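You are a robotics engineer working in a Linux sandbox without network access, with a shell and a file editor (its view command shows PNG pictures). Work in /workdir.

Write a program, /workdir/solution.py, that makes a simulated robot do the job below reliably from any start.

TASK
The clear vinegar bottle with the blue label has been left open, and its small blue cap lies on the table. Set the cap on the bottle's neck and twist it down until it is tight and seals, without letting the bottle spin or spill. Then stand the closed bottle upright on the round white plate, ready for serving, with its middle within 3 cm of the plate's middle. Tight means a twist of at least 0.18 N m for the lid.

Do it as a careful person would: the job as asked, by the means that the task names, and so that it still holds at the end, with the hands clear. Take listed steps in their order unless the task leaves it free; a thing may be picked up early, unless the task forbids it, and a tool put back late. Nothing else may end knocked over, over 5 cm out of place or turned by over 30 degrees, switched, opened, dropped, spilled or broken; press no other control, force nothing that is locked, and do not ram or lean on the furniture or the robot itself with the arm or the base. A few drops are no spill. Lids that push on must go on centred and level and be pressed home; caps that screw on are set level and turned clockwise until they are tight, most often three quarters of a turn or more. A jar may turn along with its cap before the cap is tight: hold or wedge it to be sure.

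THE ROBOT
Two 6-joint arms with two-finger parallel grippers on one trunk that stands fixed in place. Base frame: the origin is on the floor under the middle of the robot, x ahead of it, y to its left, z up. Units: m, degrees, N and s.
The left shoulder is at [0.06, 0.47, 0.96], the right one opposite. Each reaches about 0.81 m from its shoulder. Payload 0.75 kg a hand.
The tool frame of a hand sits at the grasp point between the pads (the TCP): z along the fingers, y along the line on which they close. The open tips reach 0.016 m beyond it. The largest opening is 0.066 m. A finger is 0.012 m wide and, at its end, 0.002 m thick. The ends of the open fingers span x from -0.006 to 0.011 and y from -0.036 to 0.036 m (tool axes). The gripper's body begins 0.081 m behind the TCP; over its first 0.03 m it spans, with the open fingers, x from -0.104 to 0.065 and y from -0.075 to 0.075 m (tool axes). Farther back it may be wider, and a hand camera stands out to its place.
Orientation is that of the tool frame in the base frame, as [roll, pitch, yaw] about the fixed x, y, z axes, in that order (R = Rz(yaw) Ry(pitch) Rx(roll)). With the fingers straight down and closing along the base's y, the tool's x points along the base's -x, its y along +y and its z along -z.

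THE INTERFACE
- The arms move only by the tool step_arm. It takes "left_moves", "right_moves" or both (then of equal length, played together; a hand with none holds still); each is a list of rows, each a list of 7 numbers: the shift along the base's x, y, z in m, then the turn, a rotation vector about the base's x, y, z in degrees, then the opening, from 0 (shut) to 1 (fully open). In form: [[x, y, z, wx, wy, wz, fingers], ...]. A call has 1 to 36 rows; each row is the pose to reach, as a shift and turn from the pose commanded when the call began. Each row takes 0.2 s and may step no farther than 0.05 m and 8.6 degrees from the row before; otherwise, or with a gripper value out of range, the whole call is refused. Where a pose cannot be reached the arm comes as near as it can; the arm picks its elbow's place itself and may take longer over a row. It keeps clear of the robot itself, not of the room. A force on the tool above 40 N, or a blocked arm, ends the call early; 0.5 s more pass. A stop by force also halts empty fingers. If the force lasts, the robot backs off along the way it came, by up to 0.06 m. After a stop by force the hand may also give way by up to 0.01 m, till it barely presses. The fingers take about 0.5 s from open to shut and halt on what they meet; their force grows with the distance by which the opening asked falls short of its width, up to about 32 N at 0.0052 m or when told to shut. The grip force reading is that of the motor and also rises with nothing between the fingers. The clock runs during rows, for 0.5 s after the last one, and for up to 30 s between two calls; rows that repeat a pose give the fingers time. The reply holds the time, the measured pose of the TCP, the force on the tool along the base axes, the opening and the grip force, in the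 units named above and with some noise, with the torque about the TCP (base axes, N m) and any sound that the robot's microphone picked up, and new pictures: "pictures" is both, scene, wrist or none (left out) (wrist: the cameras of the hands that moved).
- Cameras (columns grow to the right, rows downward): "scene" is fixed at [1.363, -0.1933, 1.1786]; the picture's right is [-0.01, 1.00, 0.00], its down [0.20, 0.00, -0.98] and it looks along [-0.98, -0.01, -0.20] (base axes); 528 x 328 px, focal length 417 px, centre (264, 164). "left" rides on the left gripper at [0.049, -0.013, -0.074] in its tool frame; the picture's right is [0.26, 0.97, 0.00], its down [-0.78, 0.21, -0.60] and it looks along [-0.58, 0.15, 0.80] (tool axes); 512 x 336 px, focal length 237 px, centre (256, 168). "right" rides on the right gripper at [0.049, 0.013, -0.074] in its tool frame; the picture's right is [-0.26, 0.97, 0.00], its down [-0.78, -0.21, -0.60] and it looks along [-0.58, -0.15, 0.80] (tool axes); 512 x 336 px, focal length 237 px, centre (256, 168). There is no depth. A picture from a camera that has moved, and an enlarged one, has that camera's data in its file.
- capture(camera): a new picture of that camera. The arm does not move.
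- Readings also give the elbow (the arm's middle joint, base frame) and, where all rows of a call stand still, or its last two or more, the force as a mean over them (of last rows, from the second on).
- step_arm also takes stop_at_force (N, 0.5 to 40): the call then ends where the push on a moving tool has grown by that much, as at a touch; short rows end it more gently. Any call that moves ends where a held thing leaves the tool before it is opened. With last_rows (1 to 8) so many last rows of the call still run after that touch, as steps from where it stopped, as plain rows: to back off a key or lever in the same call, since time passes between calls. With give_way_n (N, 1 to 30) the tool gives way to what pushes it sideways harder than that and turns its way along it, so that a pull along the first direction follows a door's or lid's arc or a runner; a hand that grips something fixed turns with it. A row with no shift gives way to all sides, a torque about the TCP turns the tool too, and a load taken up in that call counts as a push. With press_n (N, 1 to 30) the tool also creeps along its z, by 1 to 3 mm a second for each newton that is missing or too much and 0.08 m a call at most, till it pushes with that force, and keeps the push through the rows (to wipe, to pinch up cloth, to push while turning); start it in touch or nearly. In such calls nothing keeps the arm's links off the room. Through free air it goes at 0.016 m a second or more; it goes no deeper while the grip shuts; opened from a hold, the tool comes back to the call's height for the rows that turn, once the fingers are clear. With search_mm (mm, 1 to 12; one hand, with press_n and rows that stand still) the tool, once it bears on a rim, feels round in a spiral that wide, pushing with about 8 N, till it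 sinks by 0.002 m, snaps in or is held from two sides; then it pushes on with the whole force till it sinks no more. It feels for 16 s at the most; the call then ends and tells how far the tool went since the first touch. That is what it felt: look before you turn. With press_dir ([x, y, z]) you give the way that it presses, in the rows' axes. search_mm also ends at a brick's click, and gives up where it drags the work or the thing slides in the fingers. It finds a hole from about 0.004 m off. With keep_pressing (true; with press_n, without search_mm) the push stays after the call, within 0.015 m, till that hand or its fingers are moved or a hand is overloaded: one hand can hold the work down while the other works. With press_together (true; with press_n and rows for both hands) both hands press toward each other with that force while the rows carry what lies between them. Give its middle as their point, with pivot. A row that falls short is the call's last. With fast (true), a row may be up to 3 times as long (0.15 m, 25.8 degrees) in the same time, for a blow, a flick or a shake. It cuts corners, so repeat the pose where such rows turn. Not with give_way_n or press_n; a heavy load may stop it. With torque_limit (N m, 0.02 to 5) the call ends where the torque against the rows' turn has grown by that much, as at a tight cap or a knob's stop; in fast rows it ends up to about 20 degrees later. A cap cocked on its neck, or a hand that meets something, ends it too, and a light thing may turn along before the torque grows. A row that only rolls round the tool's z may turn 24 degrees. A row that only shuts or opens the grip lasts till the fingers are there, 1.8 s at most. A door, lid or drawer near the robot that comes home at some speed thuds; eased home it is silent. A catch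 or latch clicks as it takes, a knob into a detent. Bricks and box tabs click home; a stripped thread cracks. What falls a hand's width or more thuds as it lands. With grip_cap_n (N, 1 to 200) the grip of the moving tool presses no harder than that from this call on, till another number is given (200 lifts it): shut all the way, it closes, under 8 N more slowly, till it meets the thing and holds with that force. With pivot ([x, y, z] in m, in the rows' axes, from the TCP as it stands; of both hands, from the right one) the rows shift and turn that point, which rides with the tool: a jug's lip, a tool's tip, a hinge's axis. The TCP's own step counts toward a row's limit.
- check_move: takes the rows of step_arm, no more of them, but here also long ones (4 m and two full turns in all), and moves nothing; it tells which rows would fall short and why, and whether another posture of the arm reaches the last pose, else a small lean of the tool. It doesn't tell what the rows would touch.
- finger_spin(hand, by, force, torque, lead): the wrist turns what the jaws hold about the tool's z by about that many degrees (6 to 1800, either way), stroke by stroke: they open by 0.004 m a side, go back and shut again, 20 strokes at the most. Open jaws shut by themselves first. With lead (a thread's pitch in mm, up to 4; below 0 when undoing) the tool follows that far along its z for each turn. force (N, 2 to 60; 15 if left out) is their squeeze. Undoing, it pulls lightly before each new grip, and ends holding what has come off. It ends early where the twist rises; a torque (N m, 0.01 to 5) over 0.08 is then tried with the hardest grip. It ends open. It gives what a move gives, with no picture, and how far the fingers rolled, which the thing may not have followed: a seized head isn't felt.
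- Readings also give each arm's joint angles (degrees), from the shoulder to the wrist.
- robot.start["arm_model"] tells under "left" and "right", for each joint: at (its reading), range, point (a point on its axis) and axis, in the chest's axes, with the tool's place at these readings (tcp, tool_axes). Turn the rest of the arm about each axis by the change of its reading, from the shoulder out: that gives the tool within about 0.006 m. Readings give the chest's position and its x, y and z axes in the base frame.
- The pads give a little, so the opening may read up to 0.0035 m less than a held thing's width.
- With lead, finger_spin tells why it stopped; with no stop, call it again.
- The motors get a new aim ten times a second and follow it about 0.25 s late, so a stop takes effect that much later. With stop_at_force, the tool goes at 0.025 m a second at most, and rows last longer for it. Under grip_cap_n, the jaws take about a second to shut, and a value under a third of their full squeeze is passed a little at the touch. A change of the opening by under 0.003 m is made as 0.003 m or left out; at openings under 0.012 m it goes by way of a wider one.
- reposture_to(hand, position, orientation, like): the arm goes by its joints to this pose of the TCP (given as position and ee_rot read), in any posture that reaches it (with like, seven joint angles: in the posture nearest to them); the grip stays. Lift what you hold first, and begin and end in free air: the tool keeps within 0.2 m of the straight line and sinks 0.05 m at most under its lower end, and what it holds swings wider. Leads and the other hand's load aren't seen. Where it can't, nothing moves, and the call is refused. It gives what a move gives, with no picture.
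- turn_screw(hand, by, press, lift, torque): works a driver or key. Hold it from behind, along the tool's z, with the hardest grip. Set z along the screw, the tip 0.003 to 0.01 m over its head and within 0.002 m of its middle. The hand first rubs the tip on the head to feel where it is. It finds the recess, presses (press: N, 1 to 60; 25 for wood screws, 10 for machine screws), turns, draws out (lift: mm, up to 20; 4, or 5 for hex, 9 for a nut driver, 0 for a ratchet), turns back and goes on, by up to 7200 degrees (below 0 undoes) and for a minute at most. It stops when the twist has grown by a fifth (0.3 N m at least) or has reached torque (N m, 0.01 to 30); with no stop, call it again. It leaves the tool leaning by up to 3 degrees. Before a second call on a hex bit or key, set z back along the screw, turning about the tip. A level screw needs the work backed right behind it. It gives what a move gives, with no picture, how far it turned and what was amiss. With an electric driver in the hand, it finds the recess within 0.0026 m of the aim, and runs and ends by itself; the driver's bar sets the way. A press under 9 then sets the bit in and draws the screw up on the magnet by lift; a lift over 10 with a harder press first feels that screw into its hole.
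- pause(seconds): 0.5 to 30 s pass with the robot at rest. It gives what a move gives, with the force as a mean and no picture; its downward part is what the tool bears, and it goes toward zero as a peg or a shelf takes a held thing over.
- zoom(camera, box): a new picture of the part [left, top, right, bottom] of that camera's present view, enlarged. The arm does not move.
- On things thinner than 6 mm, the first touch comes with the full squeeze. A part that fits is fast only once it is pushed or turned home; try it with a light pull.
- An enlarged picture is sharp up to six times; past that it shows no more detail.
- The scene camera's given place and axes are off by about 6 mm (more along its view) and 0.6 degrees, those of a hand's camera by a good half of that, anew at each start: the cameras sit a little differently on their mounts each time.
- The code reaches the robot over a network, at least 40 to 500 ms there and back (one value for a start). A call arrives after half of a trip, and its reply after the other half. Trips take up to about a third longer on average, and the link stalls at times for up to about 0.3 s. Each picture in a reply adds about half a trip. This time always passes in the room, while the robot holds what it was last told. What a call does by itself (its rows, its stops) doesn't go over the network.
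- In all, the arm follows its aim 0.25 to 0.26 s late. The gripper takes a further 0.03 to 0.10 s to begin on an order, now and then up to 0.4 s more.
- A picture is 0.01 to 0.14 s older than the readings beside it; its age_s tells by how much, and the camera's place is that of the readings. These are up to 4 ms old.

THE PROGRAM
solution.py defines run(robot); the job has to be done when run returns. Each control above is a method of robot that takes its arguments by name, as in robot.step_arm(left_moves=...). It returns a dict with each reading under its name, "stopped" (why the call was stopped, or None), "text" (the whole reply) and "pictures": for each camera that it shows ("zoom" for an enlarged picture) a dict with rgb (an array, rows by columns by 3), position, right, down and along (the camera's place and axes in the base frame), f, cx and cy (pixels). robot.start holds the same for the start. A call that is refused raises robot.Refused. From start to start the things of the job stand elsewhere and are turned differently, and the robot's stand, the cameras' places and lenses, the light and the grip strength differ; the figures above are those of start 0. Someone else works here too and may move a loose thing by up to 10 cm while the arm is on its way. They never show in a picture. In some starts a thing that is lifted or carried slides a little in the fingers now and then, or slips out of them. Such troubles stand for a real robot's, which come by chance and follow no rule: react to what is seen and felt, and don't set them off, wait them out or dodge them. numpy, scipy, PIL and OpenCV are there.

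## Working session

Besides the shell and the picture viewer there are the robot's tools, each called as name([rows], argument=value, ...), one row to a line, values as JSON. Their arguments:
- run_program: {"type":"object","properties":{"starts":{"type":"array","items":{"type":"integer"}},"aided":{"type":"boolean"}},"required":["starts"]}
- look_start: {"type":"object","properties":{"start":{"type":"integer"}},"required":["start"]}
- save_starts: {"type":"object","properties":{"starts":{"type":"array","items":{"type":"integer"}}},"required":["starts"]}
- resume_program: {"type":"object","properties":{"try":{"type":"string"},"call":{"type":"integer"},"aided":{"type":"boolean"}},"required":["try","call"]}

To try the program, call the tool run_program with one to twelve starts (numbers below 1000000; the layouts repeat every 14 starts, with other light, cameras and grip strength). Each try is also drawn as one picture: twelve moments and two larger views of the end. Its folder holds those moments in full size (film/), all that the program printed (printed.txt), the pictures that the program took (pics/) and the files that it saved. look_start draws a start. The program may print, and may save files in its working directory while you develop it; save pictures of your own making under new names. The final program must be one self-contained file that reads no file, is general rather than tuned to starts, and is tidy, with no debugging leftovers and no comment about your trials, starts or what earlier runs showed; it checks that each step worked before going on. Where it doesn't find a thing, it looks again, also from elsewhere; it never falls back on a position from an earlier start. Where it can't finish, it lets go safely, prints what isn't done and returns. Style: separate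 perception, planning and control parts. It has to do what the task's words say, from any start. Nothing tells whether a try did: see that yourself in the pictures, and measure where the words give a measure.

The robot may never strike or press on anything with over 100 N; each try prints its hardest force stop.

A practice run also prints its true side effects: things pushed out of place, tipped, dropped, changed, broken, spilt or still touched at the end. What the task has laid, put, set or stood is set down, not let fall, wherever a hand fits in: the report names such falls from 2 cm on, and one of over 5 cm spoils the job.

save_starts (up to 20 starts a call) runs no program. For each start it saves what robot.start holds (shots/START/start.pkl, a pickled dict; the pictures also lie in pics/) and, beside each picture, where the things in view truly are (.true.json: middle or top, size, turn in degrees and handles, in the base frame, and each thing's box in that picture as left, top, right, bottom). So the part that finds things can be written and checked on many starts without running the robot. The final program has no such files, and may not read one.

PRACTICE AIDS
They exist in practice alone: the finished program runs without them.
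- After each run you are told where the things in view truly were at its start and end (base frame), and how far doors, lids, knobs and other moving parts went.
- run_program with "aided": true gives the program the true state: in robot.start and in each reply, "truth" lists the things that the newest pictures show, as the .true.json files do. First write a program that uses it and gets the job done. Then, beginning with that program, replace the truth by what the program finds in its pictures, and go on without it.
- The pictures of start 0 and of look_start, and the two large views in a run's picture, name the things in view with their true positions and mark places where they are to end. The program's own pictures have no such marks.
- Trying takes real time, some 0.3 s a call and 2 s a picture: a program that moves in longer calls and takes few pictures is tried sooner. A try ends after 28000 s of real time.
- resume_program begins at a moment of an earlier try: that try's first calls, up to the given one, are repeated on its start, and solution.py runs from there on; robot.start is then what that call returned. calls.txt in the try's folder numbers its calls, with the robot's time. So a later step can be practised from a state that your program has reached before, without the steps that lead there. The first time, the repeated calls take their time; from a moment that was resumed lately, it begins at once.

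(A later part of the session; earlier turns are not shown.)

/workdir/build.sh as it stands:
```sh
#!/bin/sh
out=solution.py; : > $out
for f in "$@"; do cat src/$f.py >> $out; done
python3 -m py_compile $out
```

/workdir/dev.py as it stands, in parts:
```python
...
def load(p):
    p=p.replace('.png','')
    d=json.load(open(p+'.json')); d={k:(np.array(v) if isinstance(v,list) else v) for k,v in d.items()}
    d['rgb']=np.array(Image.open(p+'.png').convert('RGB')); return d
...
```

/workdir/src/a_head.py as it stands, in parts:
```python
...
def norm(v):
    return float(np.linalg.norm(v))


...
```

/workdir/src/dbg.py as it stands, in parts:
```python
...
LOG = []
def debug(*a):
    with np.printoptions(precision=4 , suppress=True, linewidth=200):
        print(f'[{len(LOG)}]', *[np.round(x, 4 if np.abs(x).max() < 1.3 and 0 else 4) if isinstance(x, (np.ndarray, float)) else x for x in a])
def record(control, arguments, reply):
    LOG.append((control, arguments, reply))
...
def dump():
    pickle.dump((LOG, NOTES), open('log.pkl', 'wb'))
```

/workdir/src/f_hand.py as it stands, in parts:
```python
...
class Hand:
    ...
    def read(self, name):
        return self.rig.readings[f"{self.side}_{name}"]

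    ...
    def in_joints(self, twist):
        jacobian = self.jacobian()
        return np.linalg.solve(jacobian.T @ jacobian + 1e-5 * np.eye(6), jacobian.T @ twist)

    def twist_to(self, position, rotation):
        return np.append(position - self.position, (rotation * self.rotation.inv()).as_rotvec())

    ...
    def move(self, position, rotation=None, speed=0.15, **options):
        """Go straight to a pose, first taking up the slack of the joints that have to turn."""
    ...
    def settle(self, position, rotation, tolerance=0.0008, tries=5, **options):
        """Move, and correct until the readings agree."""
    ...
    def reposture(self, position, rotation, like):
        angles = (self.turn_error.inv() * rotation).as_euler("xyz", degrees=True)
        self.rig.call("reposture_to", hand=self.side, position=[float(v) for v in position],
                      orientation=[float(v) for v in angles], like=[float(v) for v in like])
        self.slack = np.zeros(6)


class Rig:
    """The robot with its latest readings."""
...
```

View /workdir/view/b.png

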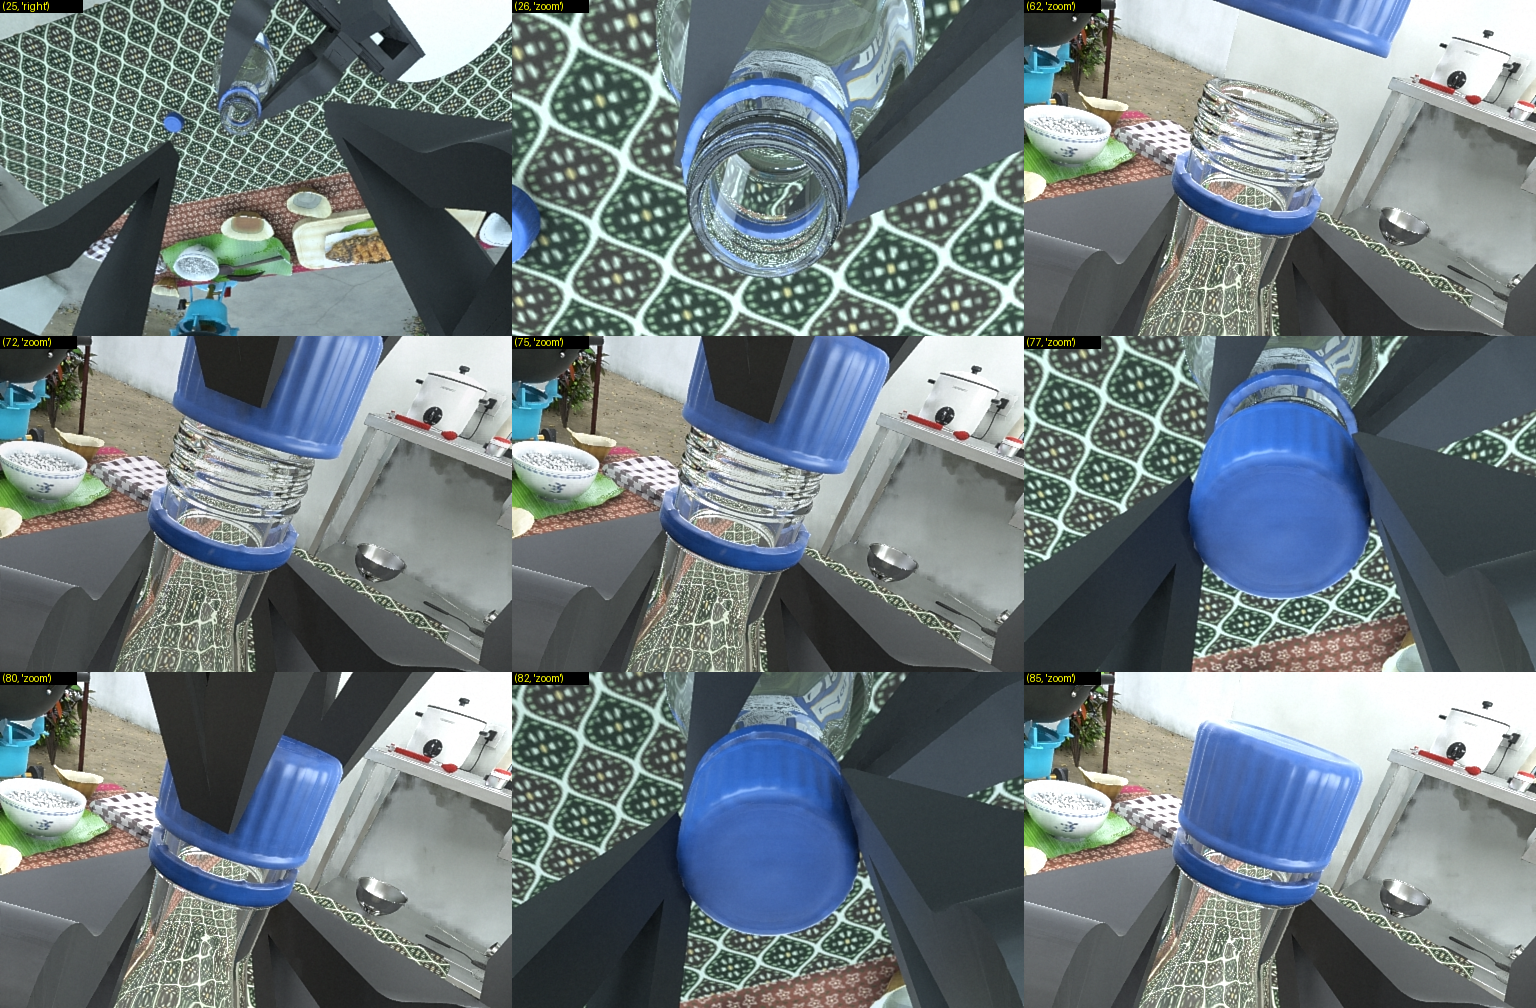

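View /workdir/view/a.png

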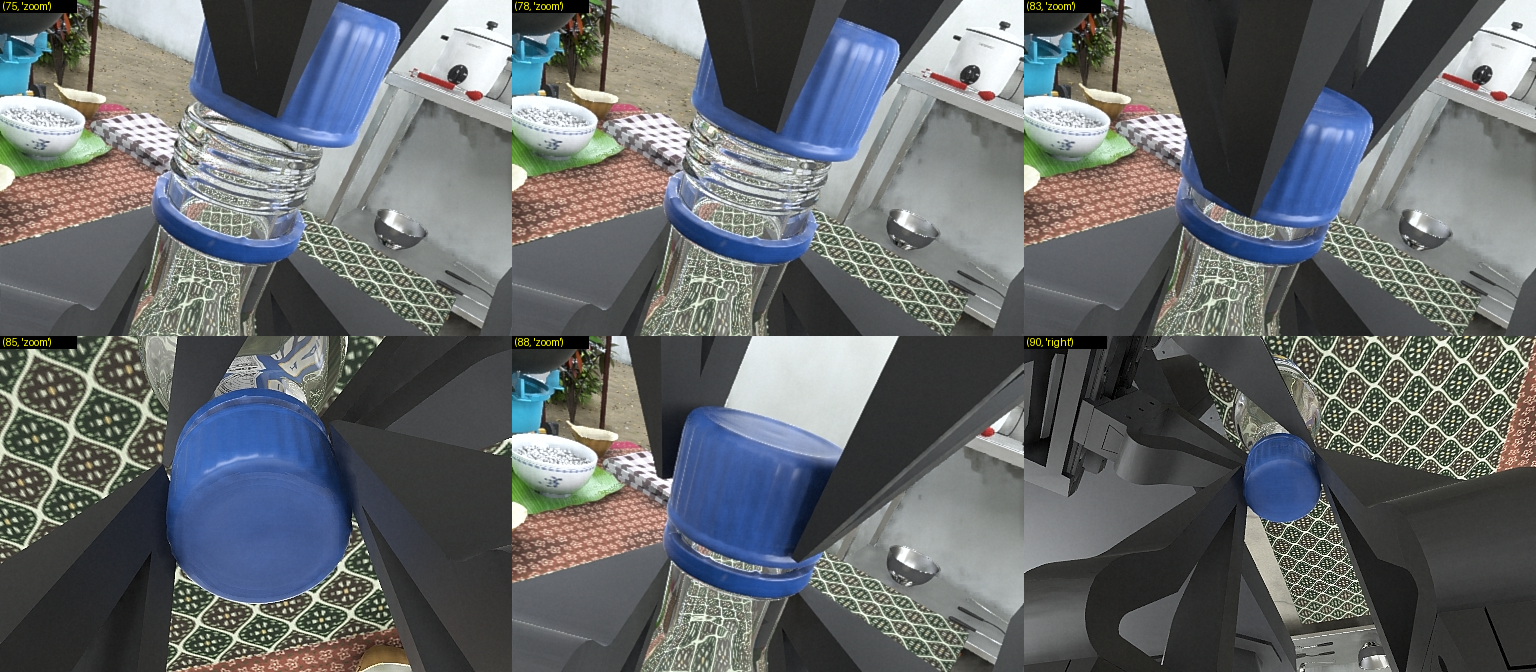

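```bash
cd /workdir; ls runs/007_start3; sed -n 76,84p runs/007_start3/calls.txt; python3 - <<'EOF'
import pickle
L,N=pickle.load(open('runs/007_start3/log.pkl','rb'))
print(L[82][2]['truth']); print(L[82][2].keys())
d=pickle.load(open('shots/3/start.pkl','rb'))
print(d['arm_model']['right']['range'])
EOF
cat > src/x4.py <<'EOF'
def run(robot):
    try: job(robot)
    finally: dump()
def job(robot):
    def call(c, **a):
        r = getattr(robot, c)(**a); record(c, a, r)
        t = [(t['name'][:3], t['centre'], t['tilt'], t['yaw']) for t in r.get('truth', []) if t['name'][:3] in ('lid', 'vin')]
        debug(c, r['right_position'], r['right_ee_rot'], r['right_joint angles'][-1], 'F', r['right_contact_force'], 'T', r['right_torque'], 'LT', r['left_torque'], r['right_finger_gap'], r['stopped'], r.get('heard'), t)
        return r
    def turn(deg, opening, per=15, **o):
        n = int(np.ceil(abs(deg) / per))
        return call('step_arm', right_moves=[[0, 0, 0, 0, 0, deg * (k + 1) / n, opening] for k in range(n)], pictures='scene', **o)
    def grip(opening):
        return call('step_arm', right_moves=[[0, 0, 0, 0, 0, 0, opening]] * 2)
    turn(-100, 0, press_n=3, torque_limit=0.25)
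    for stroke in range(3):
        grip(0.65)
        turn(160, 0.65, 22); r = turn(160, 0.65, 22); print([l for l in r['text'].split('\n') if 'allow' in l or 'short' in l])
        grip(0)
        for k in range(4):
            r = turn(-80, 0, press_n=3, torque_limit=0.25)
            if r['stopped']: break
        if r['stopped']: break
    call('pause', seconds=1)
    for lim in (0.25, 0.3):
        turn(-20, 0, 2, torque_limit=lim)
    grip(0.65)
    call('capture', camera='left')
EOF
./build.sh a_head dbg x4
```

```text
calls.txt
film
film.png
log.pkl
pics
printed.txt
solution.py
76 82.1 s capture
77 82.3 s zoom
78 85.3 s step_arm
79 85.4 s capture
80 86.0 s zoom
81 86.2 s capture
82 86.4 s zoom
83 134.5 s finger_spin
84 134.6 s capture
[{'name': 'vinegar bottle', 'centre': [0.316, -0.04, 0.867], 'size': [0.066, 0.066, 0.233], 'yaw': 156.0, 'tilt': 2, 'foot_top_z': [0.749, 0.985]}, {'name': 'side plate', 'centre': [0.318, 0.205, 0.76], 'size': [0.2, 0.197, 0.02], 'yaw': 99.0, 'tilt': 0, 'foot_top_z': [0.75, 0.77]}, {'name': 'lid', 'centre': [0.317, -0.044, 0.98], 'size': [0.032, 0.032, 0.018], 'yaw': 159.0, 'tilt': 2, 'foot_top_z': [0.97, 0.99]}, {'name': 'water cup', 'centre': [0.618, -0.003, 0.774], 'size': [0.096, 0.059, 0.048], 'yaw': -122.0, 'tilt': 0, 'foot_top_z': [0.75, 0.798]}, {'name': 'palm syrup cup', 'centre': [0.662, -0.146, 0.77], 'size': [0.122, 0.076, 0.041], 'yaw': -110.0, 'tilt': 0, 'foot_top_z': [0.75, 0.791]}, {'name': 'tamarind cup', 'centre': [0.633, 0.162, 0.772], 'size': [0.104, 0.064, 0.044], 'yaw': -104.0, 'tilt': 0, 'foot_top_z': [0.75, 0.794]}]
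dict_keys(['stopped', 'text', 'clock', 'left_position', 'left_ee_rot', 'left_contact_force', 'left_torque', 'left_finger_gap', 'left_grip_force', 'left_joint angles', 'left_elbow', 'right_position', 'right_ee_rot', 'right_contact_force', 'right_torque', 'right_finger_gap', 'right_grip_force', 'right_joint angles', 'right_elbow', 'chest position', 'chest axes', 'fingers rolled', 'strokes', 'truth', 'pictures'])
[[-175.0, 175.0], [-104.0, 70.0], [0.0, 0.0], [2.0, 178.0], [-175.0, 175.0], [-105.0, 126.0], [-175.0, 175.0]]
```

resume_program(try="007_start3", call=78, aided=true)

```text
start 3: the program crashed; ended at 117 s after 19 calls; force stops 0; side effects: vinegar is still touched; picture: runs/008_start3/film.png
truly, at the start (base frame, m): vinegar bottle middle [0.317, -0.046, 0.866], turned 156.0 degrees; side plate middle [0.318, 0.205, 0.76], turned 99.0 degrees; lid middle [0.39, -0.2, 0.759], turned -90.0 degrees
truly, at the end (base frame, m): vinegar bottle middle [0.31, -0.04, 0.867], turned 14.0 degrees; side plate middle [0.318, 0.205, 0.76], turned 99.0 degrees; lid middle [0.31, -0.04, 0.978], turned -153.0 degrees; water cup middle [0.618, -0.003, 0.774], turned -122.0 degrees; palm syrup cup middle [0.662, -0.146, 0.77], turned -110.0 degrees; tamarind cup middle [0.633, 0.162, 0.772], turned -104.0 degrees
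about the tool's z of: [330.0, -10.0]"]
[13] step_arm [0.3163, -0.0485, 0.9859] [179.2, 1.4, 42.2] -163.4 F [-11.1, -15.7, -1.7] T [0.69, -0.13, -0.1] LT [-0.02, 0.09, 0.06] 0.0299 None None [('vin', [0.312, -0.042, 0.867], 0, 23.0), ('lid', [0.311, -0.042, 0.978], 0, -144.0)]
[14] step_arm [0.3143, -0.0469, 0.9858] [179.2, 1.4, 33.3] -154.3 F [1.8, 6.2, 2.6] T [-0.31, 0.2, -0.35] LT [-0.33, -0.23, 0.25] 0.0299 stopped in row 3 (right hand): the torque grew by the amount asked; the commanded pose is now the measured one None [('vin', [0.31, -0.04, 0.867], 0, 13.0), ('lid', [0.31, -0.04, 0.978], 0, -147.0)]
[15] pause [0.3142, -0.047, 0.9858] [179.2, 1.4, 34.6] -155.5 F [0.5, 5.1, 3.2] T [-0.09, 0.13, -0.2] LT [-0.22, -0.22, 0.11] 0.0298 None None [('vin', [0.31, -0.04, 0.867], 0, 14.0), ('lid', [0.31, -0.04, 0.978], 0, -146.0)]
[16] step_arm [0.3142, -0.0471, 0.9858] [179.1, 1.4, 32.6] -153.6 F [1.7, 2.5, 2.6] T [-0.23, 0.09, -0.23] LT [-0.3, -0.23, 0.15] 0.0298 stopped in row 4 (right hand): the torque grew by the amount asked; the commanded pose is now the measured one None [('vin', [0.31, -0.04, 0.867], 0, 14.0), ('lid', [0.31, -0.04, 0.978], 0, -148.0)]
[17] step_arm [0.3141, -0.0471, 0.9858] [178.9, 1.2, 27.3] -148.2 F [2.4, 2.5, 1.4] T [-0.12, 0.06, -0.01] LT [-0.24, -0.21, 0.02] 0.0298 stopped in row 5 (right hand): the torque grew by the amount asked; the commanded pose is now the measured one None [('vin', [0.31, -0.04, 0.867], 0, 14.0), ('lid', [0.31, -0.04, 0.978], 0, -153.0)]
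[18] step_arm [0.3142, -0.0471, 0.9857] [178.9, 1.2, 27.6] -148.5 F [2.1, 3.8, 1.9] T [-0.13, 0.21, -0.01] LT [-0.19, -0.22, -0.05] 0.0428 None None [('vin', [0.31, -0.04, 0.867], 0, 14.0), ('lid', [0.31, -0.04, 0.978], 0, -153.0)]
Traceback (most recent call last):
  File "solution.py", line 74, in run
    try: job(robot)
         ~~~^^^^^^^
  File "solution.py", line 100, in job
    call('capture', camera='left')
    ~~~~^^^^^^^^^^^^^^^^^^^^^^^^^^
  File "solution.py", line 80, in call
    debug(c, r['right_position'], r['right_ee_rot'], r['right_joint angles'][-1], 'F', r['right_contact_force'], 'T', r['right_torque'], 'LT', r['left_torque'], r['right_finger_gap'], r['stopped'], r.get('heard'), t)
             ~^^^^^^^^^^^^^^^^^^
KeyError: 'right_position'
```

```bash
cd /workdir; head -22 runs/008_start3/printed.txt | sed 's/; the commanded pose is now the measured one//; s/step_arm//' | cut -c1-330; python3 - <<'EOF'
import pickle
L,N=pickle.load(open('runs/008_start3/log.pkl','rb'))
print(L[0][2]['text']); print(L[13][2].keys())
EOF
```

```text
[1]  [0.3194, -0.0518, 0.9918] [179.3, 1.2, 82.9] 155.8 F [-4.7, -8.6, -1.4] T [0.03, -0.07, 0.05] LT [-0.2, -0.29, 0.01] 0.0299 None None [('vin', [0.316, -0.043, 0.867], 1, 156.0), ('lid', [0.315, -0.045, 0.98], 1, 159.0)]
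[2]  [0.3191, -0.0515, 0.9922] [179.4, 1.5, 82.3] 156.3 F [-2.7, -3.6, 2.2] T [-0.37, 0.24, 0.03] LT [-0.25, -0.28, -0.01] 0.043 None None [('vin', [0.317, -0.042, 0.867], 1, 156.0), ('lid', [0.316, -0.044, 0.98], 1, 159.0)]
[3]  [0.3194, -0.0517, 0.9862] [179.1, -1.0, -118.1] -4.1 F [-8.0, -11.2, -6.6] T [0.28, -0.33, -0.01] LT [-0.23, -0.23, -0.02] 0.043 None None [('vin', [0.317, -0.042, 0.867], 1, 156.0), ('lid', [0.316, -0.044, 0.98], 1, 159.0)]
[4]  [0.3208, -0.0514, 0.9918] [178.8, 1.5, 41.6] -163.3 F [4.4, 5.8, 4.8] T [-0.3, 0.33, -0.02] LT [-0.26, -0.21, -0.01] 0.043 None None [('vin', [0.317, -0.042, 0.867], 1, 156.0), ('lid', [0.316, -0.044, 0.98], 1, 159.0)]
["right joints allow a turn about the tool's z of: [330.0, -10.0]"]
[5]  [0.3204, -0.0511, 0.9917] [178.8, 1.5, 42.1] -163.8 F [-0.7, -2.6, 1.8] T [-0.1, 0.14, 0.04] LT [-0.18, -0.26, -0.02] 0.0304 None None [('vin', [0.317, -0.042, 0.867], 1, 156.0), ('lid', [0.316, -0.044, 0.98], 1, 159.0)]
[6]  [0.3205, -0.0514, 0.9908] [178.2, 0.3, -37.2] -84.9 F [6.5, 9.1, 10.5] T [-0.63, 0.19, 0.04] LT [0.36, 0.26, -0.03] 0.0304 None None [('vin', [0.317, -0.042, 0.867], 1, 156.0), ('lid', [0.316, -0.044, 0.979], 1, 80.0)]
[7]  [0.3215, -0.0505, 0.9894] [179.2, -0.6, -116.4] -5.9 F [6.7, 9.1, 6.4] T [-0.39, -0.1, 0.28] LT [0.2, 0.28, -0.18] 0.0304 None None [('vin', [0.317, -0.042, 0.867], 1, 156.0), ('lid', [0.317, -0.043, 0.978], 1, 1.0)]
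[8]  [0.3154, -0.0466, 0.9884] [-180.0, 0.0, 164.8] 74.0 F [3.1, 9.7, 4.5] T [-0.06, -0.07, 0.48] LT [0.0, 0.05, -0.29] 0.0301 None None [('vin', [0.313, -0.04, 0.867], 0, 101.0), ('lid', [0.313, -0.04, 0.978], 0, -66.0)]
[9]  [0.3157, -0.0479, 0.9884] [179.3, 0.9, 84.9] 154.3 F [-10.6, -12.4, -0.1] T [0.26, -0.57, 0.43] LT [-0.04, 0.16, -0.31] 0.0301 None None [('vin', [0.312, -0.042, 0.867], 0, 23.0), ('lid', [0.312, -0.042, 0.977], 0, -144.0)]
[10]  [0.3156, -0.048, 0.9883] [179.2, 0.9, 84.8] 154.3 F [1.4, 1.6, 0.8] T [-0.13, 0.15, 0.01] LT [0.08, 0.11, -0.14] 0.0431 None None [('vin', [0.312, -0.042, 0.867], 0, 23.0), ('lid', [0.312, -0.042, 0.978], 0, -144.0)]
[11]  [0.3195, -0.0521, 0.9838] [179.0, -0.5, -118.2] -4.1 F [-9.4, -14.9, -6.5] T [0.27, -0.31, -0.01] LT [0.01, 0.12, -0.07] 0.0431 None None [('vin', [0.312, -0.042, 0.867], 0, 23.0), ('lid', [0.312, -0.042, 0.978], 0, -144.0)]
[12]  [0.3198, -0.0519, 0.986] [178.9, 1.5, 41.4] -163.1 F [0.7, 0.4, 3.5] T [-0.3, 0.33, -0.02] LT [-0.02, 0.14, -0.08] 0.0431 None None [('vin', [0.312, -0.042, 0.867], 0, 23.0), ('lid', [0.312, -0.042, 0.978], 0, -144.0)]
["right joints allow a turn about the tool's z of: [330.0, -10.0]"]
[13]  [0.3163, -0.0485, 0.9859] [179.2, 1.4, 42.2] -163.4 F [-11.1, -15.7, -1.7] T [0.69, -0.13, -0.1] LT [-0.02, 0.09, 0.06] 0.0299 None None [('vin', [0.312, -0.042, 0.867], 0, 23.0), ('lid', [0.311, -0.042, 0.978], 0, -144.0)]
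[14]  [0.3143, -0.0469, 0.9858] [179.2, 1.4, 33.3] -154.3 F [1.8, 6.2, 2.6] T [-0.31, 0.2, -0.35] LT [-0.33, -0.23, 0.25] 0.0299 stopped in row 3 (right hand): the torque grew by the amount asked None [('vin', [0.31, -0.04, 0.867], 0, 13.0), ('lid', [0.31, -0.04, 0.978], 0, -147.0)]
[15] pause [0.3142, -0.047, 0.9858] [179.2, 1.4, 34.6] -155.5 F [0.5, 5.1, 3.2] T [-0.09, 0.13, -0.2] LT [-0.22, -0.22, 0.11] 0.0298 None None [('vin', [0.31, -0.04, 0.867], 0, 14.0), ('lid', [0.31, -0.04, 0.978], 0, -146.0)]
[16]  [0.3142, -0.0471, 0.9858] [179.1, 1.4, 32.6] -153.6 F [1.7, 2.5, 2.6] T [-0.23, 0.09, -0.23] LT [-0.3, -0.23, 0.15] 0.0298 stopped in row 4 (right hand): the torque grew by the amount asked None [('vin', [0.31, -0.04, 0.867], 0, 14.0), ('lid', [0.31, -0.04, 0.978], 0, -148.0)]
[17]  [0.3141, -0.0471, 0.9858] [178.9, 1.2, 27.3] -148.2 F [2.4, 2.5, 1.4] T [-0.12, 0.06, -0.01] LT [-0.24, -0.21, 0.02] 0.0298 stopped in row 5 (right hand): the torque grew by the amount asked None [('vin', [0.31, -0.04, 0.867], 0, 14.0), ('lid', [0.31, -0.04, 0.978], 0, -153.0)]
[18]  [0.3142, -0.0471, 0.9857] [178.9, 1.2, 27.6] -148.5 F [2.1, 3.8, 1.9] T [-0.13, 0.21, -0.01] LT [-0.19, -0.22, -0.05] 0.0428 None None [('vin', [0.31, -0.04, 0.867], 0, 14.0), ('lid', [0.31, -0.04, 0.978], 0, -153.0)]
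Traceback (most recent call last):
clock: 87.3
left_position: [0.3221, -0.0359, 0.9546]
left_ee_rot: [54.9, -88.3, 75.5]
left_contact_force: [-0.3, 0.6, -0.8]
left_torque: [-0.2, -0.29, 0.01]
left_finger_gap: 0.0245
left_grip_force: 32.6
left_joint angles: [69.4, 29.4, 0.0, 114.0, -156.1, 56.9, -12.7]
left_elbow: [0.13, 0.2831, 1.192]
right_position: [0.3194, -0.0518, 0.9918]
right_ee_rot: [179.3, 1.2, 82.9]
right_contact_force: [-4.7, -8.6, -1.4]
right_torque: [0.03, -0.07, 0.05]
right_finger_gap: 0.0299
right_grip_force: 33.6
right_joint angles: [58.7, 28.4, 0.0, 62.4, -1.2, 90.0, 155.8]
right_elbow: [0.1609, -0.3029, 1.1959]
right joints allow a turn about the tool's z of: [10.0, -330.0]
chest position: [-0.0001, 0.0, 0.9599]
chest axes: [[1.0, 0.0, 0.0], [0.0, 1.0, 0.0], [0.0, 0.0, 1.0]]
dict_keys(['stopped', 'text', 'clock', 'left_position', 'left_ee_rot', 'left_contact_force', 'left_torque', 'left_finger_gap', 'left_grip_force', 'left_joint angles', 'left_elbow', 'right_position', 'right_ee_rot', 'right_contact_force', 'right_torque', 'right_finger_gap', 'right_grip_force', 'right_joint angles', 'right_elbow', "right joints allow a turn about the tool's z of", 'chest position', 'chest axes', 'stopped in row 3 (right hand)', 'truth', 'pictures'])
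```

```bash
cd /workdir; cat > src/x4.py <<'EOF'
def run(robot):
    try: job(robot)
    finally: dump()
def job(robot):
    def call(c, **a):
        r = getattr(robot, c)(**a); record(c, a, r)
        t = {t['name'][:3]: t for t in r.get('truth', [])}
        if 'right_position' in r: print(len(LOG), r['right_position'], 'j6', r['right_joint angles'][-1], 'T', r['right_torque'][2], 'LT', r['left_torque'][2], 'stop' if r['stopped'] else '', t['vin']['centre'][:2], t['vin']['yaw'], t['lid']['yaw'], t['lid']['centre'][2])
        return r
    def turn(deg, opening, per=15, **o):
        n = int(np.ceil(abs(deg) / per))
        return call('step_arm', right_moves=[[0, 0, 0, 0, 0, deg * (k + 1) / n, opening] for k in range(n)], **o)
    def grip(opening):
        return call('step_arm', right_moves=[[0, 0, 0, 0, 0, 0, opening]] * 2)
    call('capture', camera='scene')
    turn(-100, 0, press_n=3, torque_limit=0.25)
    grip(0.65)
    turn(240, 0.65, 22)
    grip(0)
    turn(-100, 0, 6, torque_limit=0.1)
    for k in range(40):
        r = turn(-3, 0, 1.5)
        if r['right_torque'][2] > 0.33: break
    call('pause', seconds=0.5);call('pause', seconds=0.5);call('pause', seconds=0.5)
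    grip(0.65); grip(0)
    for k in range(10):
        r = turn(-1, 0, 1.5)
        if r['right_torque'][2] > 0.36: break
    grip(0.65); grip(0)
    for k in range(12):
        r = turn(2, 0, 1.5)
    turn(-90, 0, 6, torque_limit=0.1)
    for k in range(20):
        r = turn(-3, 0, 1.5)
        if r['right_torque'][2] > 0.33: break
EOF
./build.sh a_head dbg x4
cat > play.py <<'EOF'
import sys,pickle,numpy as np
sys.path.insert(0,'.')
ns={}
exec(''.join(open(f'src/{f}.py').read() for f in 'a_head dbg b_view c_fit f_hand'.split()),ns)
from scipy.spatial.transform import Rotation as R
run,side=sys.argv[1:3]; s=int(run.split('start')[1].strip('/'))
st=pickle.load(open(f'shots/{s}/start.pkl','rb'))
L,N=pickle.load(open(run+'/log.pkl','rb'))
class Rb: start=st
rig=ns['Rig'](Rb); h=getattr(rig,side)
cp,cr=h.position,h.rotation
np.set_printoptions(precision=2,suppress=True,linewidth=200,sign=' ',floatmode='fixed')
for i,(c,a,r) in enumerate(L):
    p0,r0=h.position,h.rotation
    rig.readings.update(r)
    if c=='reposture_to' and a['hand']==side: cp=np.array(a['position']);cr=R.from_euler('xyz',a['orientation'],degrees=True)
    if c=='step_arm' and side+'_moves' in a:
        row=np.array(a[side+'_moves'][-1]); cp=cp+row[:3]; cr=R.from_rotvec(row[3:6],degrees=True)*cr
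        if r['stopped'] or 'press_n' in a: break
        e=np.degrees(h.in_joints(h.twist_to(cp,cr))); m=np.degrees(h.in_joints(-h.twist_to(p0,r0)))
        print(i+1,' '.join(f"{x:6.2f}{'+' if y>0.08 else '-' if y<-0.08 else ' '}" for x,y in zip(e,m)),'|',m, np.array(h.read('contact_force')))
EOF
python3 play.py runs/007_start6 right | cut -c1-130
```

```text
1   0.45-  -1.03-   0.88+  -0.86-  -0.14+   0.27- | [-41.07  -7.44   5.64  -1.38   1.79 -43.48] [ 12.60   7.60   6.90]
25   0.69+  15.25+ -28.84-  -0.00-  14.89+   0.31+ | [  20.71  455.42 -886.75   -3.98  431.24   12.63] [ 0.40 -0.80  2.80]
26   0.81+  15.27+ -34.21-   0.01+  17.19+   0.96+ | [ 0.62  3.26 -1.04  1.19  1.98  0.66] [  7.80  16.70   1.90]
29   0.35-   1.54-  -6.65+   0.11-   2.97-   0.16  | [ -0.98  -6.95  13.37  -1.27 -10.69  -0.02] [  9.30  19.30   3.60]
30   0.48-   4.39   -7.11+   0.08+   3.71-   0.31- | [-0.23  0.01  0.87  1.23 -1.05 -0.45] [ 2.40  5.90  8.30]
33   0.40-   4.91+  -8.72-  -0.24-   4.18+   0.19- | [-1.12  3.19 -2.75 -0.97  1.34 -1.37] [ -7.10 -12.70  -3.30]
34   0.41-   4.11+  -7.22-   0.03+   3.34-   0.15  | [-0.09  1.11 -0.88  0.33 -0.39 -0.01] [ 1.10  2.70  4.10]
37   0.44   35.73+ -72.57-  -0.50-  37.78+  -0.61- | [  0.02  32.71 -72.86  -0.88  39.88  -0.90] [ -6.10 -10.50  -3.20]
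38   0.94-   0.32-  -5.47+  -0.32    3.74-   0.80- | [-21.05  -7.45  10.65  -0.01  -2.44 -21.56] [ 17.50  18.50   7.80]
39   1.25+   1.45+  -3.50+  -0.73-   2.80-   1.68+ | [  0.52   6.29  19.43  -0.92 -28.63   1.66] [ 2.70  1.90  6.40]
40   1.00-   1.37+  -4.30-  -0.48-   3.40+   1.10  | [-0.43  3.72 -2.21 -0.34  0.67 -0.02] [-12.90 -12.10  -0.50]
42   0.93-   0.70+  -2.80+  -0.16+   3.04-   0.76- | [ -0.75   8.25   3.07   1.07 -11.55  -1.34] [ 2.50  3.40  6.40]
44   1.21-   0.71+  -2.73+  -0.65+   2.87-   1.55- | [-0.41  4.37  0.56  0.42 -4.48 -1.26] [ 2.30  2.60  4.20]
45   1.52+   0.62+  -3.66-  -1.01-   3.21-   2.03+ | [ 0.38  0.33 -0.14 -0.58 -0.43  0.75] [-9.10 -9.00  5.00]
46   0.96   -1.30   -3.53-  -0.40    3.82+   1.51+ | [-0.00  0.01 -0.13  0.01  0.41  0.48] [ 4.90  5.20 -7.70]
48   0.93   -1.41   -2.54   -0.38+   2.89    1.01- | [-0.08 -0.05  0.01  0.15  0.05 -0.57] [ 9.60  9.90 -5.70]
50   0.95   -1.39   -2.91+  -0.18-   3.10-   0.99  | [-0.02 -0.04  0.39 -0.20 -0.22  0.01] [11.00 11.20 -6.00]
51   1.13-  -1.32   -3.11+  -0.73+   3.35-   1.45- | [-0.18 -0.07  0.22  0.54 -0.25 -0.41] [ 12.10  12.50   0.30]
54   1.13+   0.54+  -5.70-  -0.52-   3.55+   1.05- | [  0.51  15.17 -79.17  -1.03  64.15  -1.18] [-4.90 -3.70 -9.60]
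57   0.62+   7.55+ -16.11-   0.02-   9.02+   0.69+ | [ 17.65  37.22 -67.12  -0.89  27.12  18.22] [-13.40 -28.10 -13.90]
58   0.41-   8.28+ -17.77-   0.15+   9.99+   0.62- | [-0.64  3.10 -2.91  1.51  2.36 -0.56] [-5.90 -9.20 -2.60]
61   0.80+   1.99-  -9.69+  -0.12-   6.11-   0.86+ | [ 0.62 -0.78  7.24 -1.65 -5.89  0.59] [ 14.70  28.00   6.90]
62   0.69    1.68-  -9.33    0.23+   6.17    0.28  | [ 0.07 -0.73  0.04  0.39 -0.01  0.06] [ 12.50  23.50   4.60]
63   0.44-   2.36- -10.10+  -0.04-   6.23-   0.32- | [-0.19 -1.22  1.57 -0.34 -0.18 -0.25] [-2.20 -4.30 -6.80]
66   0.69+   4.92+ -11.16-   0.25+   6.27-   0.63+ | [ 0.40  0.31 -0.78  0.40 -0.22  0.49] [-11.50 -26.50  -8.70]
67   0.48-   4.31+ -10.00-  -0.03-   6.23    0.25- | [-0.42  1.19 -0.09 -0.38 -0.05 -0.40] [-11.80 -21.20  -7.10]
68   0.64+   2.12- -10.15+   0.17+   6.25    0.35+ | [ 0.54 -0.09  0.18  0.44  0.01  0.61] [ 3.10  4.70 -5.40]
71   0.34-   1.45-  -8.80-  -0.17-   5.49    0.37- | [-0.55 -0.16 -0.28 -0.40  0.01 -1.12] [ 12.90  25.50   5.30]
72   0.75+   1.42-  -8.38+   0.04+   5.57-   0.73+ | [ 0.16 -1.00  2.48  0.43 -1.15  0.73] [ 16.10  30.60   9.10]
73   0.72    3.59+ -10.05-  -0.13-   6.06+   0.39- | [ 0.01  0.09 -0.63 -0.62  0.78 -0.42] [ -8.70 -18.80 -10.50]
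```

resume_program(try="007_start3", call=78, aided=true)

```text
start 3: the program ran to its end; ended at 151 s after 56 calls; force stops 0; side effects: vinegar is still touched; vinegar/cap is still touched; picture: runs/009_start3/film.png
truly, at the start (base frame, m): vinegar bottle middle [0.317, -0.046, 0.866], turned 156.0 degrees; side plate middle [0.318, 0.205, 0.76], turned 99.0 degrees; lid middle [0.39, -0.2, 0.759], turned -90.0 degrees
truly, at the end (base frame, m): vinegar bottle middle [0.313, -0.041, 0.867], turned 160.0 degrees; side plate middle [0.318, 0.205, 0.76], turned 99.0 degrees; lid middle [0.314, -0.043, 0.978], turned 3.0 degrees; water cup middle [0.618, -0.003, 0.774], turned -122.0 degrees; palm syrup cup middle [0.662, -0.146, 0.77], turned -110.0 degrees; tamarind cup middle [0.633, 0.162, 0.772], turned -104.0 degrees
0.3194, -0.051, 0.9904] j6 80.5 T 0.34 LT -0.16  [0.316, -0.042] 152.0 -5.0 0.978
29 [0.3194, -0.051, 0.9904] j6 80.6 T 0.3 LT -0.19  [0.316, -0.042] 152.0 -5.0 0.978
30 [0.3194, -0.051, 0.9904] j6 80.8 T 0.29 LT -0.22  [0.316, -0.042] 152.0 -5.0 0.978
31 [0.3194, -0.051, 0.9904] j6 80.9 T 0.22 LT -0.22  [0.316, -0.042] 152.0 -5.0 0.978
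32 [0.3193, -0.051, 0.9903] j6 80.8 T -0.01 LT -0.15  [0.316, -0.042] 152.0 -5.0 0.978
33 [0.3193, -0.0509, 0.9903] j6 80.8 T -0.01 LT -0.04  [0.316, -0.042] 152.0 -5.0 0.978
34 [0.3193, -0.0508, 0.9903] j6 81.5 T 0.34 LT -0.16  [0.316, -0.042] 152.0 -6.0 0.978
35 [0.3192, -0.0508, 0.9903] j6 82.7 T 0.33 LT -0.31  [0.316, -0.042] 152.0 -7.0 0.978
36 [0.3191, -0.0509, 0.9903] j6 83.8 T 0.33 LT -0.19  [0.316, -0.042] 152.0 -8.0 0.978
37 [0.3191, -0.0508, 0.9903] j6 84.4 T 0.35 LT -0.34  [0.316, -0.042] 152.0 -8.0 0.978
38 [0.319, -0.0508, 0.9903] j6 85.4 T 0.39 LT -0.21  [0.316, -0.042] 152.0 -9.0 0.978
39 [0.319, -0.0508, 0.9902] j6 85.3 T -0.04 LT -0.11  [0.316, -0.042] 152.0 -9.0 0.978
40 [0.319, -0.0506, 0.9904] j6 85.3 T -0.04 LT -0.05  [0.316, -0.042] 152.0 -9.0 0.978
41 [0.319, -0.0506, 0.9904] j6 85.3 T -0.03 LT 0.0  [0.316, -0.042] 152.0 -9.0 0.978
42 [0.3188, -0.0504, 0.9904] j6 83.8 T -0.17 LT 0.14  [0.315, -0.042] 153.0 -8.0 0.978
43 [0.3185, -0.0502, 0.9904] j6 82.2 T -0.26 LT 0.2  [0.315, -0.041] 155.0 -6.0 0.978
44 [0.318, -0.0499, 0.9904] j6 80.3 T -0.28 LT 0.14  [0.314, -0.041] 157.0 -4.0 0.978
45 [0.3178, -0.0496, 0.9903] j6 78.5 T -0.39 LT 0.26  [0.314, -0.041] 159.0 -2.0 0.978
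46 [0.3172, -0.0494, 0.9903] j6 76.5 T -0.36 LT 0.2  [0.313, -0.041] 160.0 0.0 0.978
47 [0.3171, -0.0495, 0.9904] j6 74.2 T -0.34 LT 0.35  [0.313, -0.041] 161.0 2.0 0.978
48 [0.3172, -0.0495, 0.9903] j6 72.3 T -0.3 LT 0.2  [0.313, -0.041] 161.0 4.0 0.978
49 [0.3173, -0.0494, 0.9903] j6 69.9 T -0.31 LT 0.14  [0.313, -0.041] 161.0 6.0 0.978
50 [0.3173, -0.0495, 0.9903] j6 67.8 T -0.23 LT 0.12  [0.313, -0.041] 161.0 8.0 0.978
51 [0.3173, -0.0495, 0.9904] j6 65.5 T -0.24 LT 0.09  [0.313, -0.041] 161.0 11.0 0.978
52 [0.3173, -0.0495, 0.9904] j6 63.7 T -0.18 LT 0.14  [0.313, -0.041] 161.0 13.0 0.978
53 [0.3172, -0.0496, 0.9904] j6 67.2 T -0.23 LT 0.05 stop [0.313, -0.041] 161.0 9.0 0.978
54 [0.3171, -0.0496, 0.9904] j6 68.0 T 0.25 LT -0.23  [0.313, -0.041] 161.0 9.0 0.978
55 [0.317, -0.0496, 0.9904] j6 70.8 T 0.3 LT -0.22  [0.313, -0.041] 160.0 6.0 0.978
56 [0.3169, -0.0495, 0.9904] j6 73.7 T 0.35 LT -0.22  [0.313, -0.041] 160.0 3.0 0.978
```

```bash
cd /workdir; head -28 runs/009_start3/printed.txt | cut -d']' -f2-
```

```text
 j6 155.8 T 0.07 LT 0.04  [0.316, -0.043] 156.0 159.0 0.98
 j6 156.1 T 0.01 LT -0.02  [0.317, -0.042] 156.0 159.0 0.98
 j6 -83.7 T -0.02 LT -0.07  [0.317, -0.042] 156.0 159.0 0.98
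 j6 -84.4 T -0.04 LT -0.03  [0.316, -0.043] 156.0 158.0 0.98
 j6 14.8 T 0.06 LT -0.16  [0.317, -0.042] 156.0 59.0 0.979
 j6 18.0 T 0.08 LT -0.01  [0.317, -0.042] 156.0 56.0 0.979
 j6 20.9 T 0.07 LT -0.04  [0.317, -0.042] 156.0 53.0 0.978
 j6 24.2 T 0.07 LT -0.15  [0.317, -0.042] 156.0 50.0 0.978
 j6 27.3 T 0.05 LT -0.05  [0.317, -0.042] 156.0 47.0 0.978
 j6 30.1 T 0.05 LT 0.01  [0.317, -0.042] 156.0 45.0 0.978
 j6 33.2 T 0.05 LT 0.02  [0.317, -0.042] 156.0 42.0 0.978
 j6 35.9 T 0.05 LT -0.06  [0.317, -0.042] 156.0 39.0 0.978
 j6 39.3 T 0.04 LT 0.03  [0.317, -0.042] 156.0 36.0 0.978
 j6 42.0 T 0.1 LT 0.01  [0.317, -0.042] 156.0 33.0 0.978
 j6 45.4 T 0.07 LT 0.01  [0.317, -0.042] 156.0 29.0 0.978
 j6 48.1 T 0.05 LT 0.01  [0.317, -0.042] 156.0 27.0 0.978
 j6 51.2 T 0.06 LT 0.02  [0.317, -0.042] 156.0 24.0 0.978
 j6 54.2 T 0.06 LT 0.06  [0.317, -0.042] 156.0 21.0 0.978
 j6 57.4 T 0.09 LT 0.08  [0.317, -0.042] 156.0 17.0 0.978
 j6 60.3 T 0.09 LT 0.04  [0.317, -0.042] 156.0 14.0 0.978
 j6 63.3 T 0.15 LT -0.06  [0.317, -0.042] 156.0 12.0 0.978
 j6 65.9 T 0.18 LT -0.09  [0.317, -0.042] 156.0 9.0 0.978
 j6 68.8 T 0.24 LT -0.11  [0.317, -0.042] 156.0 6.0 0.978
 j6 71.7 T 0.3 LT -0.1  [0.317, -0.042] 156.0 3.0 0.978
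 j6 74.9 T 0.25 LT -0.16  [0.316, -0.042] 154.0 0.0 0.978
 j6 77.7 T 0.32 LT -0.19  [0.316, -0.042] 153.0 -3.0 0.978
 j6 80.5 T 0.34 LT -0.16  [0.316, -0.042] 152.0 -5.0 0.978
 j6 80.6 T 0.3 LT -0.19  [0.316, -0.042] 152.0 -5.0 0.978
```

```bash
cd /workdir; cat > play.py <<'EOF'
import sys,pickle,numpy as np
from scipy.spatial.transform import Rotation as R
def fk(m,q):
    turn,shift,axes,pts=R.identity(),np.zeros(3),[],[]
    js=[j for j in range(7) if any(m['axis'][j])]
    for j,a in zip(js,q):
        ax=np.array(m['axis'][j],float);ax/=np.linalg.norm(ax)
        axes.append(turn.apply(ax));pts.append(turn.apply(m['point'][j])+shift)
        turn=turn*R.from_rotvec(ax*(a-np.radians(m['at'][j])));shift=pts[-1]-turn.apply(m['point'][j])
    tcp=turn.apply(m['tcp'])+shift
    J=np.vstack([np.cross(axes,tcp-np.array(pts)).T,np.transpose(axes)])
    return tcp,turn,J
def ik(m,q,dp,dr):
    p,r,_=fk(m,q); p=p+dp; r=dr*r; q=q.copy()
    for _ in range(15):
        a,b,J=fk(m,q); q+=np.linalg.solve(J.T@J+1e-7*np.eye(6),J.T@np.append(p-a,(r*b.inv()).as_rotvec()))
    return q
def table(run,side):
    s=int(run.split('start')[1].strip('/'))
    st=pickle.load(open(f'shots/{s}/start.pkl','rb'));m=st['arm_model'][side]
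    L,N=pickle.load(open(run+'/log.pkl','rb'))
    pose=lambda r:(np.array(r[side+'_position']),R.from_euler('xyz',r[side+'_ee_rot'],degrees=True),np.radians(np.delete(r[side+'_joint angles'],2)))
    cp,cr,q0=pose(st); out=[]
    for i,(c,a,r) in enumerate(L):
        if c=='reposture_to' and a['hand']==side: cp=np.array(a['position']);cr=R.from_euler('xyz',a['orientation'],degrees=True); q0=pose(r)[2]
        if c=='step_arm' and side+'_moves' in a:
            row=np.array(a[side+'_moves'][-1]); cp=cp+row[:3]; cr=R.from_rotvec(row[3:6],degrees=True)*cr
            if r['stopped'] or 'press_n' in a: break
            p,ro,q=pose(r); e=ik(m,q,cp-p,cr*ro.inv())-q
            J=fk(m,q)[2]; tau=J.T@np.append(r[side+'_contact_force'],r[side+'_torque'])
            out.append((i+1,np.degrees(e),np.degrees(q-q0),tau,np.degrees(q),(cp-p)*1000)); q0=q
    return out
if __name__=='__main__':
    np.set_printoptions(precision=1,suppress=True,linewidth=200,sign=' ',floatmode='fixed')
    for i,e,m,tau,q,d in table(*sys.argv[1:3]):
        print('%3d'%i,' '.join(f"{x:5.2f}{'+' if y>0.15 else '-' if y<-0.15 else ' '}" for x,y in zip(e,m)),'|',' '.join('%5.2f'%t for t in tau),'|',q[1:3],d)
EOF
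python3 play.py runs/007_start6 right
```

```text
  1  0.46- -1.03-  0.87+ -0.86- -0.13-  0.28- |  0.29 -0.40 -4.78  0.22 -3.24  0.03 | [-8.5 91.8] [-3.8 -2.6  1.1]
 25  0.67+ 369.86+ -737.95-  0.08  369.40+  0.44+ | -0.35 -1.79 -0.98 -0.18 -0.16 -0.00 | [ 46.2  16.2] [-3.1  9.1 -5.2]
 26  0.82+ -0.83+ -1.62+ -0.06+  0.71+  0.88+ | -0.20  0.78 -1.55 -0.14 -3.35  0.04 | [ 48.7  16.5] [-4.2  8.4 19.2]
 29  0.35-  2.23- -7.98+  0.09-  3.60-  0.16- | -0.11  0.07 -3.43 -0.10 -3.94  0.06 | [ 37.4  38.6] [-0.5  7.3 19.6]
 30  0.47-  5.02  -8.41+  0.09+  4.38-  0.31- |  0.14 -3.52 -2.90 -0.05 -0.90  0.04 | [ 37.4  39.6] [-0.4 10.0 -3.6]
 33  0.39-  6.09+ -11.14- -0.25-  5.41+  0.14- |  0.31  1.14  3.11  0.22  3.08  0.01 | [ 40.4  37.3] [ 2.2 10.9 -0.9]
 34  0.40   4.88+ -8.79-  0.02+  4.13-  0.14  |  0.13 -1.75 -1.29  0.13 -0.27 -0.02 | [ 41.4  36.5] [ 0.6  9.9 -1.5]
 37  0.55  4963.38+ -10035.00- -492.85- 5029.11+ 793.17- |  0.37  0.30  1.32  0.19  2.07  0.00 | [ 48.6  15.2] [ 0.8  9.8  9.2]
 38  0.95-  0.69- -6.09+ -0.35+  4.00-  0.77- |  0.46 -1.07 -6.03  0.11 -4.84  0.05 | [ 24.2  57.3] [-2.9  6.3 25.4]
 39  1.22+  1.52- -3.61+ -0.70-  2.85-  1.62+ | -0.28 -2.71 -2.42 -0.04 -0.28  0.03 | [ 23.3  86.9] [  0.1  10.7   5.8]
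 40  0.97-  1.47+ -4.45- -0.47-  3.46+  1.04  |  0.10  1.28  5.44  0.02  3.33  0.00 | [ 27.0  84.8] [  2.7  11.5   9.9]
 42  0.91-  0.75+ -2.87+ -0.14+  3.06-  0.73- |  0.36 -3.24 -2.75  0.07 -0.46 -0.02 | [ 33.9  90.1] [-0.8  8.8  6.6]
 44  1.19-  0.77+ -2.81+ -0.61+  2.90-  1.48- |  0.17 -2.20 -1.92 -0.02 -0.29 -0.02 | [ 38.0  91.1] [-0.8  9.9  5.4]
 45  1.48+  0.73+ -3.81- -0.97-  3.28-  1.92+ | -0.17  0.53  4.24  0.06  2.97  0.03 | [ 38.3  90.9] [  2.1  14.8   9.9]
 46  0.94  -1.08  -3.82  -0.41   3.89+  1.46+ |  0.26  1.82 -1.39 -0.04 -1.83 -0.06 | [ 38.3  90.8] [  6.4  15.0  24.8]
 48  0.91  -1.25  -2.74  -0.39+  2.94   0.98- |  0.26 -0.04 -4.11  0.01 -2.82  0.01 | [ 38.3  90.8] [  4.3  12.7  21.6]
 50  0.93  -1.21  -3.14+ -0.19-  3.16-  0.97  |  0.24  0.05 -4.46  0.12 -2.87  0.02 | [ 38.2  91.2] [  5.1  14.4  22.8]
 51  1.11  -1.13  -3.36+ -0.73+  3.42-  1.38- |  0.37 -3.13 -6.53  0.02 -3.14 -0.02 | [ 38.1  91.4] [  5.4  14.6  23.1]
 54  1.13+  0.93- -6.36- -0.57-  3.83+  1.00- |  0.31  3.59  3.35  0.13  0.78  0.03 | [ 25.2  56.1] [-2.4  8.1 24.7]
 57  0.61+  7.96+ -16.93-  0.03+  9.41+  0.68+ | -0.25  4.31  6.89 -0.04  5.88 -0.05 | [ 40.4  31.2] [-1.1 11.0 11.0]
 58  0.40- 219.55+ -444.43-  2.28+ 225.34+  4.78- |  0.54  0.50  1.79  0.12  2.06  0.06 | [ 43.3  28.6] [  0.3   9.5  11.3]
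 61  0.80+  4.05- -13.72+ -0.17-  8.08-  0.79+ | -0.24 -2.08 -6.29 -0.03 -5.96 -0.07 | [ 41.3  38.3] [-4.1  7.4 31.0]
 62  0.69   3.61- -13.08   0.22+  7.99   0.29  | -0.43 -1.29 -5.22 -0.21 -5.40  0.06 | [ 40.5  38.4] [-5.0  5.9 32.1]
 63  0.44   4.32- -13.92+ -0.07-  8.09   0.28- | -0.04  2.98  2.31 -0.00  0.58  0.07 | [ 39.4  39.8] [-1.0  6.9 29.9]
 66  0.68+  7.11+ -15.54-  0.25+  8.46-  0.64+ | -0.72  3.43  6.93 -0.34  6.06 -0.02 | [ 39.7  39.0] [-2.0 12.3 11.6]
 67  0.48-  5.86+ -13.09+ -0.04-  7.78   0.21- |  0.41  2.37  5.23  0.17  4.41  0.10 | [ 40.7  39.2] [-0.8  8.4 11.3]
 68  0.64+  4.32  -14.43   0.15+  8.33   0.36+ | -0.33  2.76  0.41 -0.23 -1.48 -0.04 | [ 40.7  39.1] [-3.3  8.0 32.1]
 71  0.34-  3.03- -11.86  -0.20-  6.97   0.32- | -0.01 -1.30 -5.44  0.05 -5.42 -0.01 | [ 40.5  39.1] [-0.3  5.1 31.5]
 72  0.75   2.65- -10.74+  0.02+  6.70-  0.72+ | -0.38 -3.02 -7.56 -0.26 -6.46  0.00 | [ 39.5  41.6] [-4.5  6.7 29.9]
 73  0.71   5.09  -13.03- -0.16-  7.52+  0.33- | -0.37  4.20  5.73  0.02  3.63  0.02 | [ 39.5  41.1] [-2.0 10.0 18.5]
```

```bash
cd /workdir; cat > src/x5.py <<'EOF'
def pointing_down(heading):
    return Rotation.from_euler("ZY", [heading, 180], degrees=True)
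def pointing_level(heading):
    return Rotation.from_euler("ZYZ", [heading, 90, 180], degrees=True)
def run(robot):
    global debug
    debug = lambda *a: None
    try: job(robot)
    finally: dump()
def job(robot):
    rig = Rig(robot); L, R = rig.left, rig.right
    rng = np.random.default_rng(1)
    def trial(h, p, rot):
        h.settle(p, rot, tries=2)
        out = []
        for k in range(12):
            q = p + rng.normal(0, 0.004, 3); e = []
            for n in range(3):
                h.move(q, rot); e.append(norm(h.position - q) * 1000)
            out.append(e)
        print(h.side, np.round(np.median(out, 0), 1), np.round(np.max(out, 0), 1))
    L.move(np.array([0.27, 0.2, 1.15]))
    R.move(np.array([0.33, -0.2, 1.06]), pointing_down(0))
    trial(R, np.array([0.33, -0.11, 1.03]), pointing_down(0))
    R.move(np.array([0.3, -0.35, 1.08]), pointing_down(0))
    rot = pointing_level(-53)
    L.reposture(np.array([0.3, 0.0, 1.15]), rot, [60, 10, 0, 130, -160, 50, 0])
    trial(L, np.array([0.33, -0.10, 1.12]), rot)
EOF
./build.sh a_head dbg b_view c_fit f_hand x5
```

```text
(no output)
```

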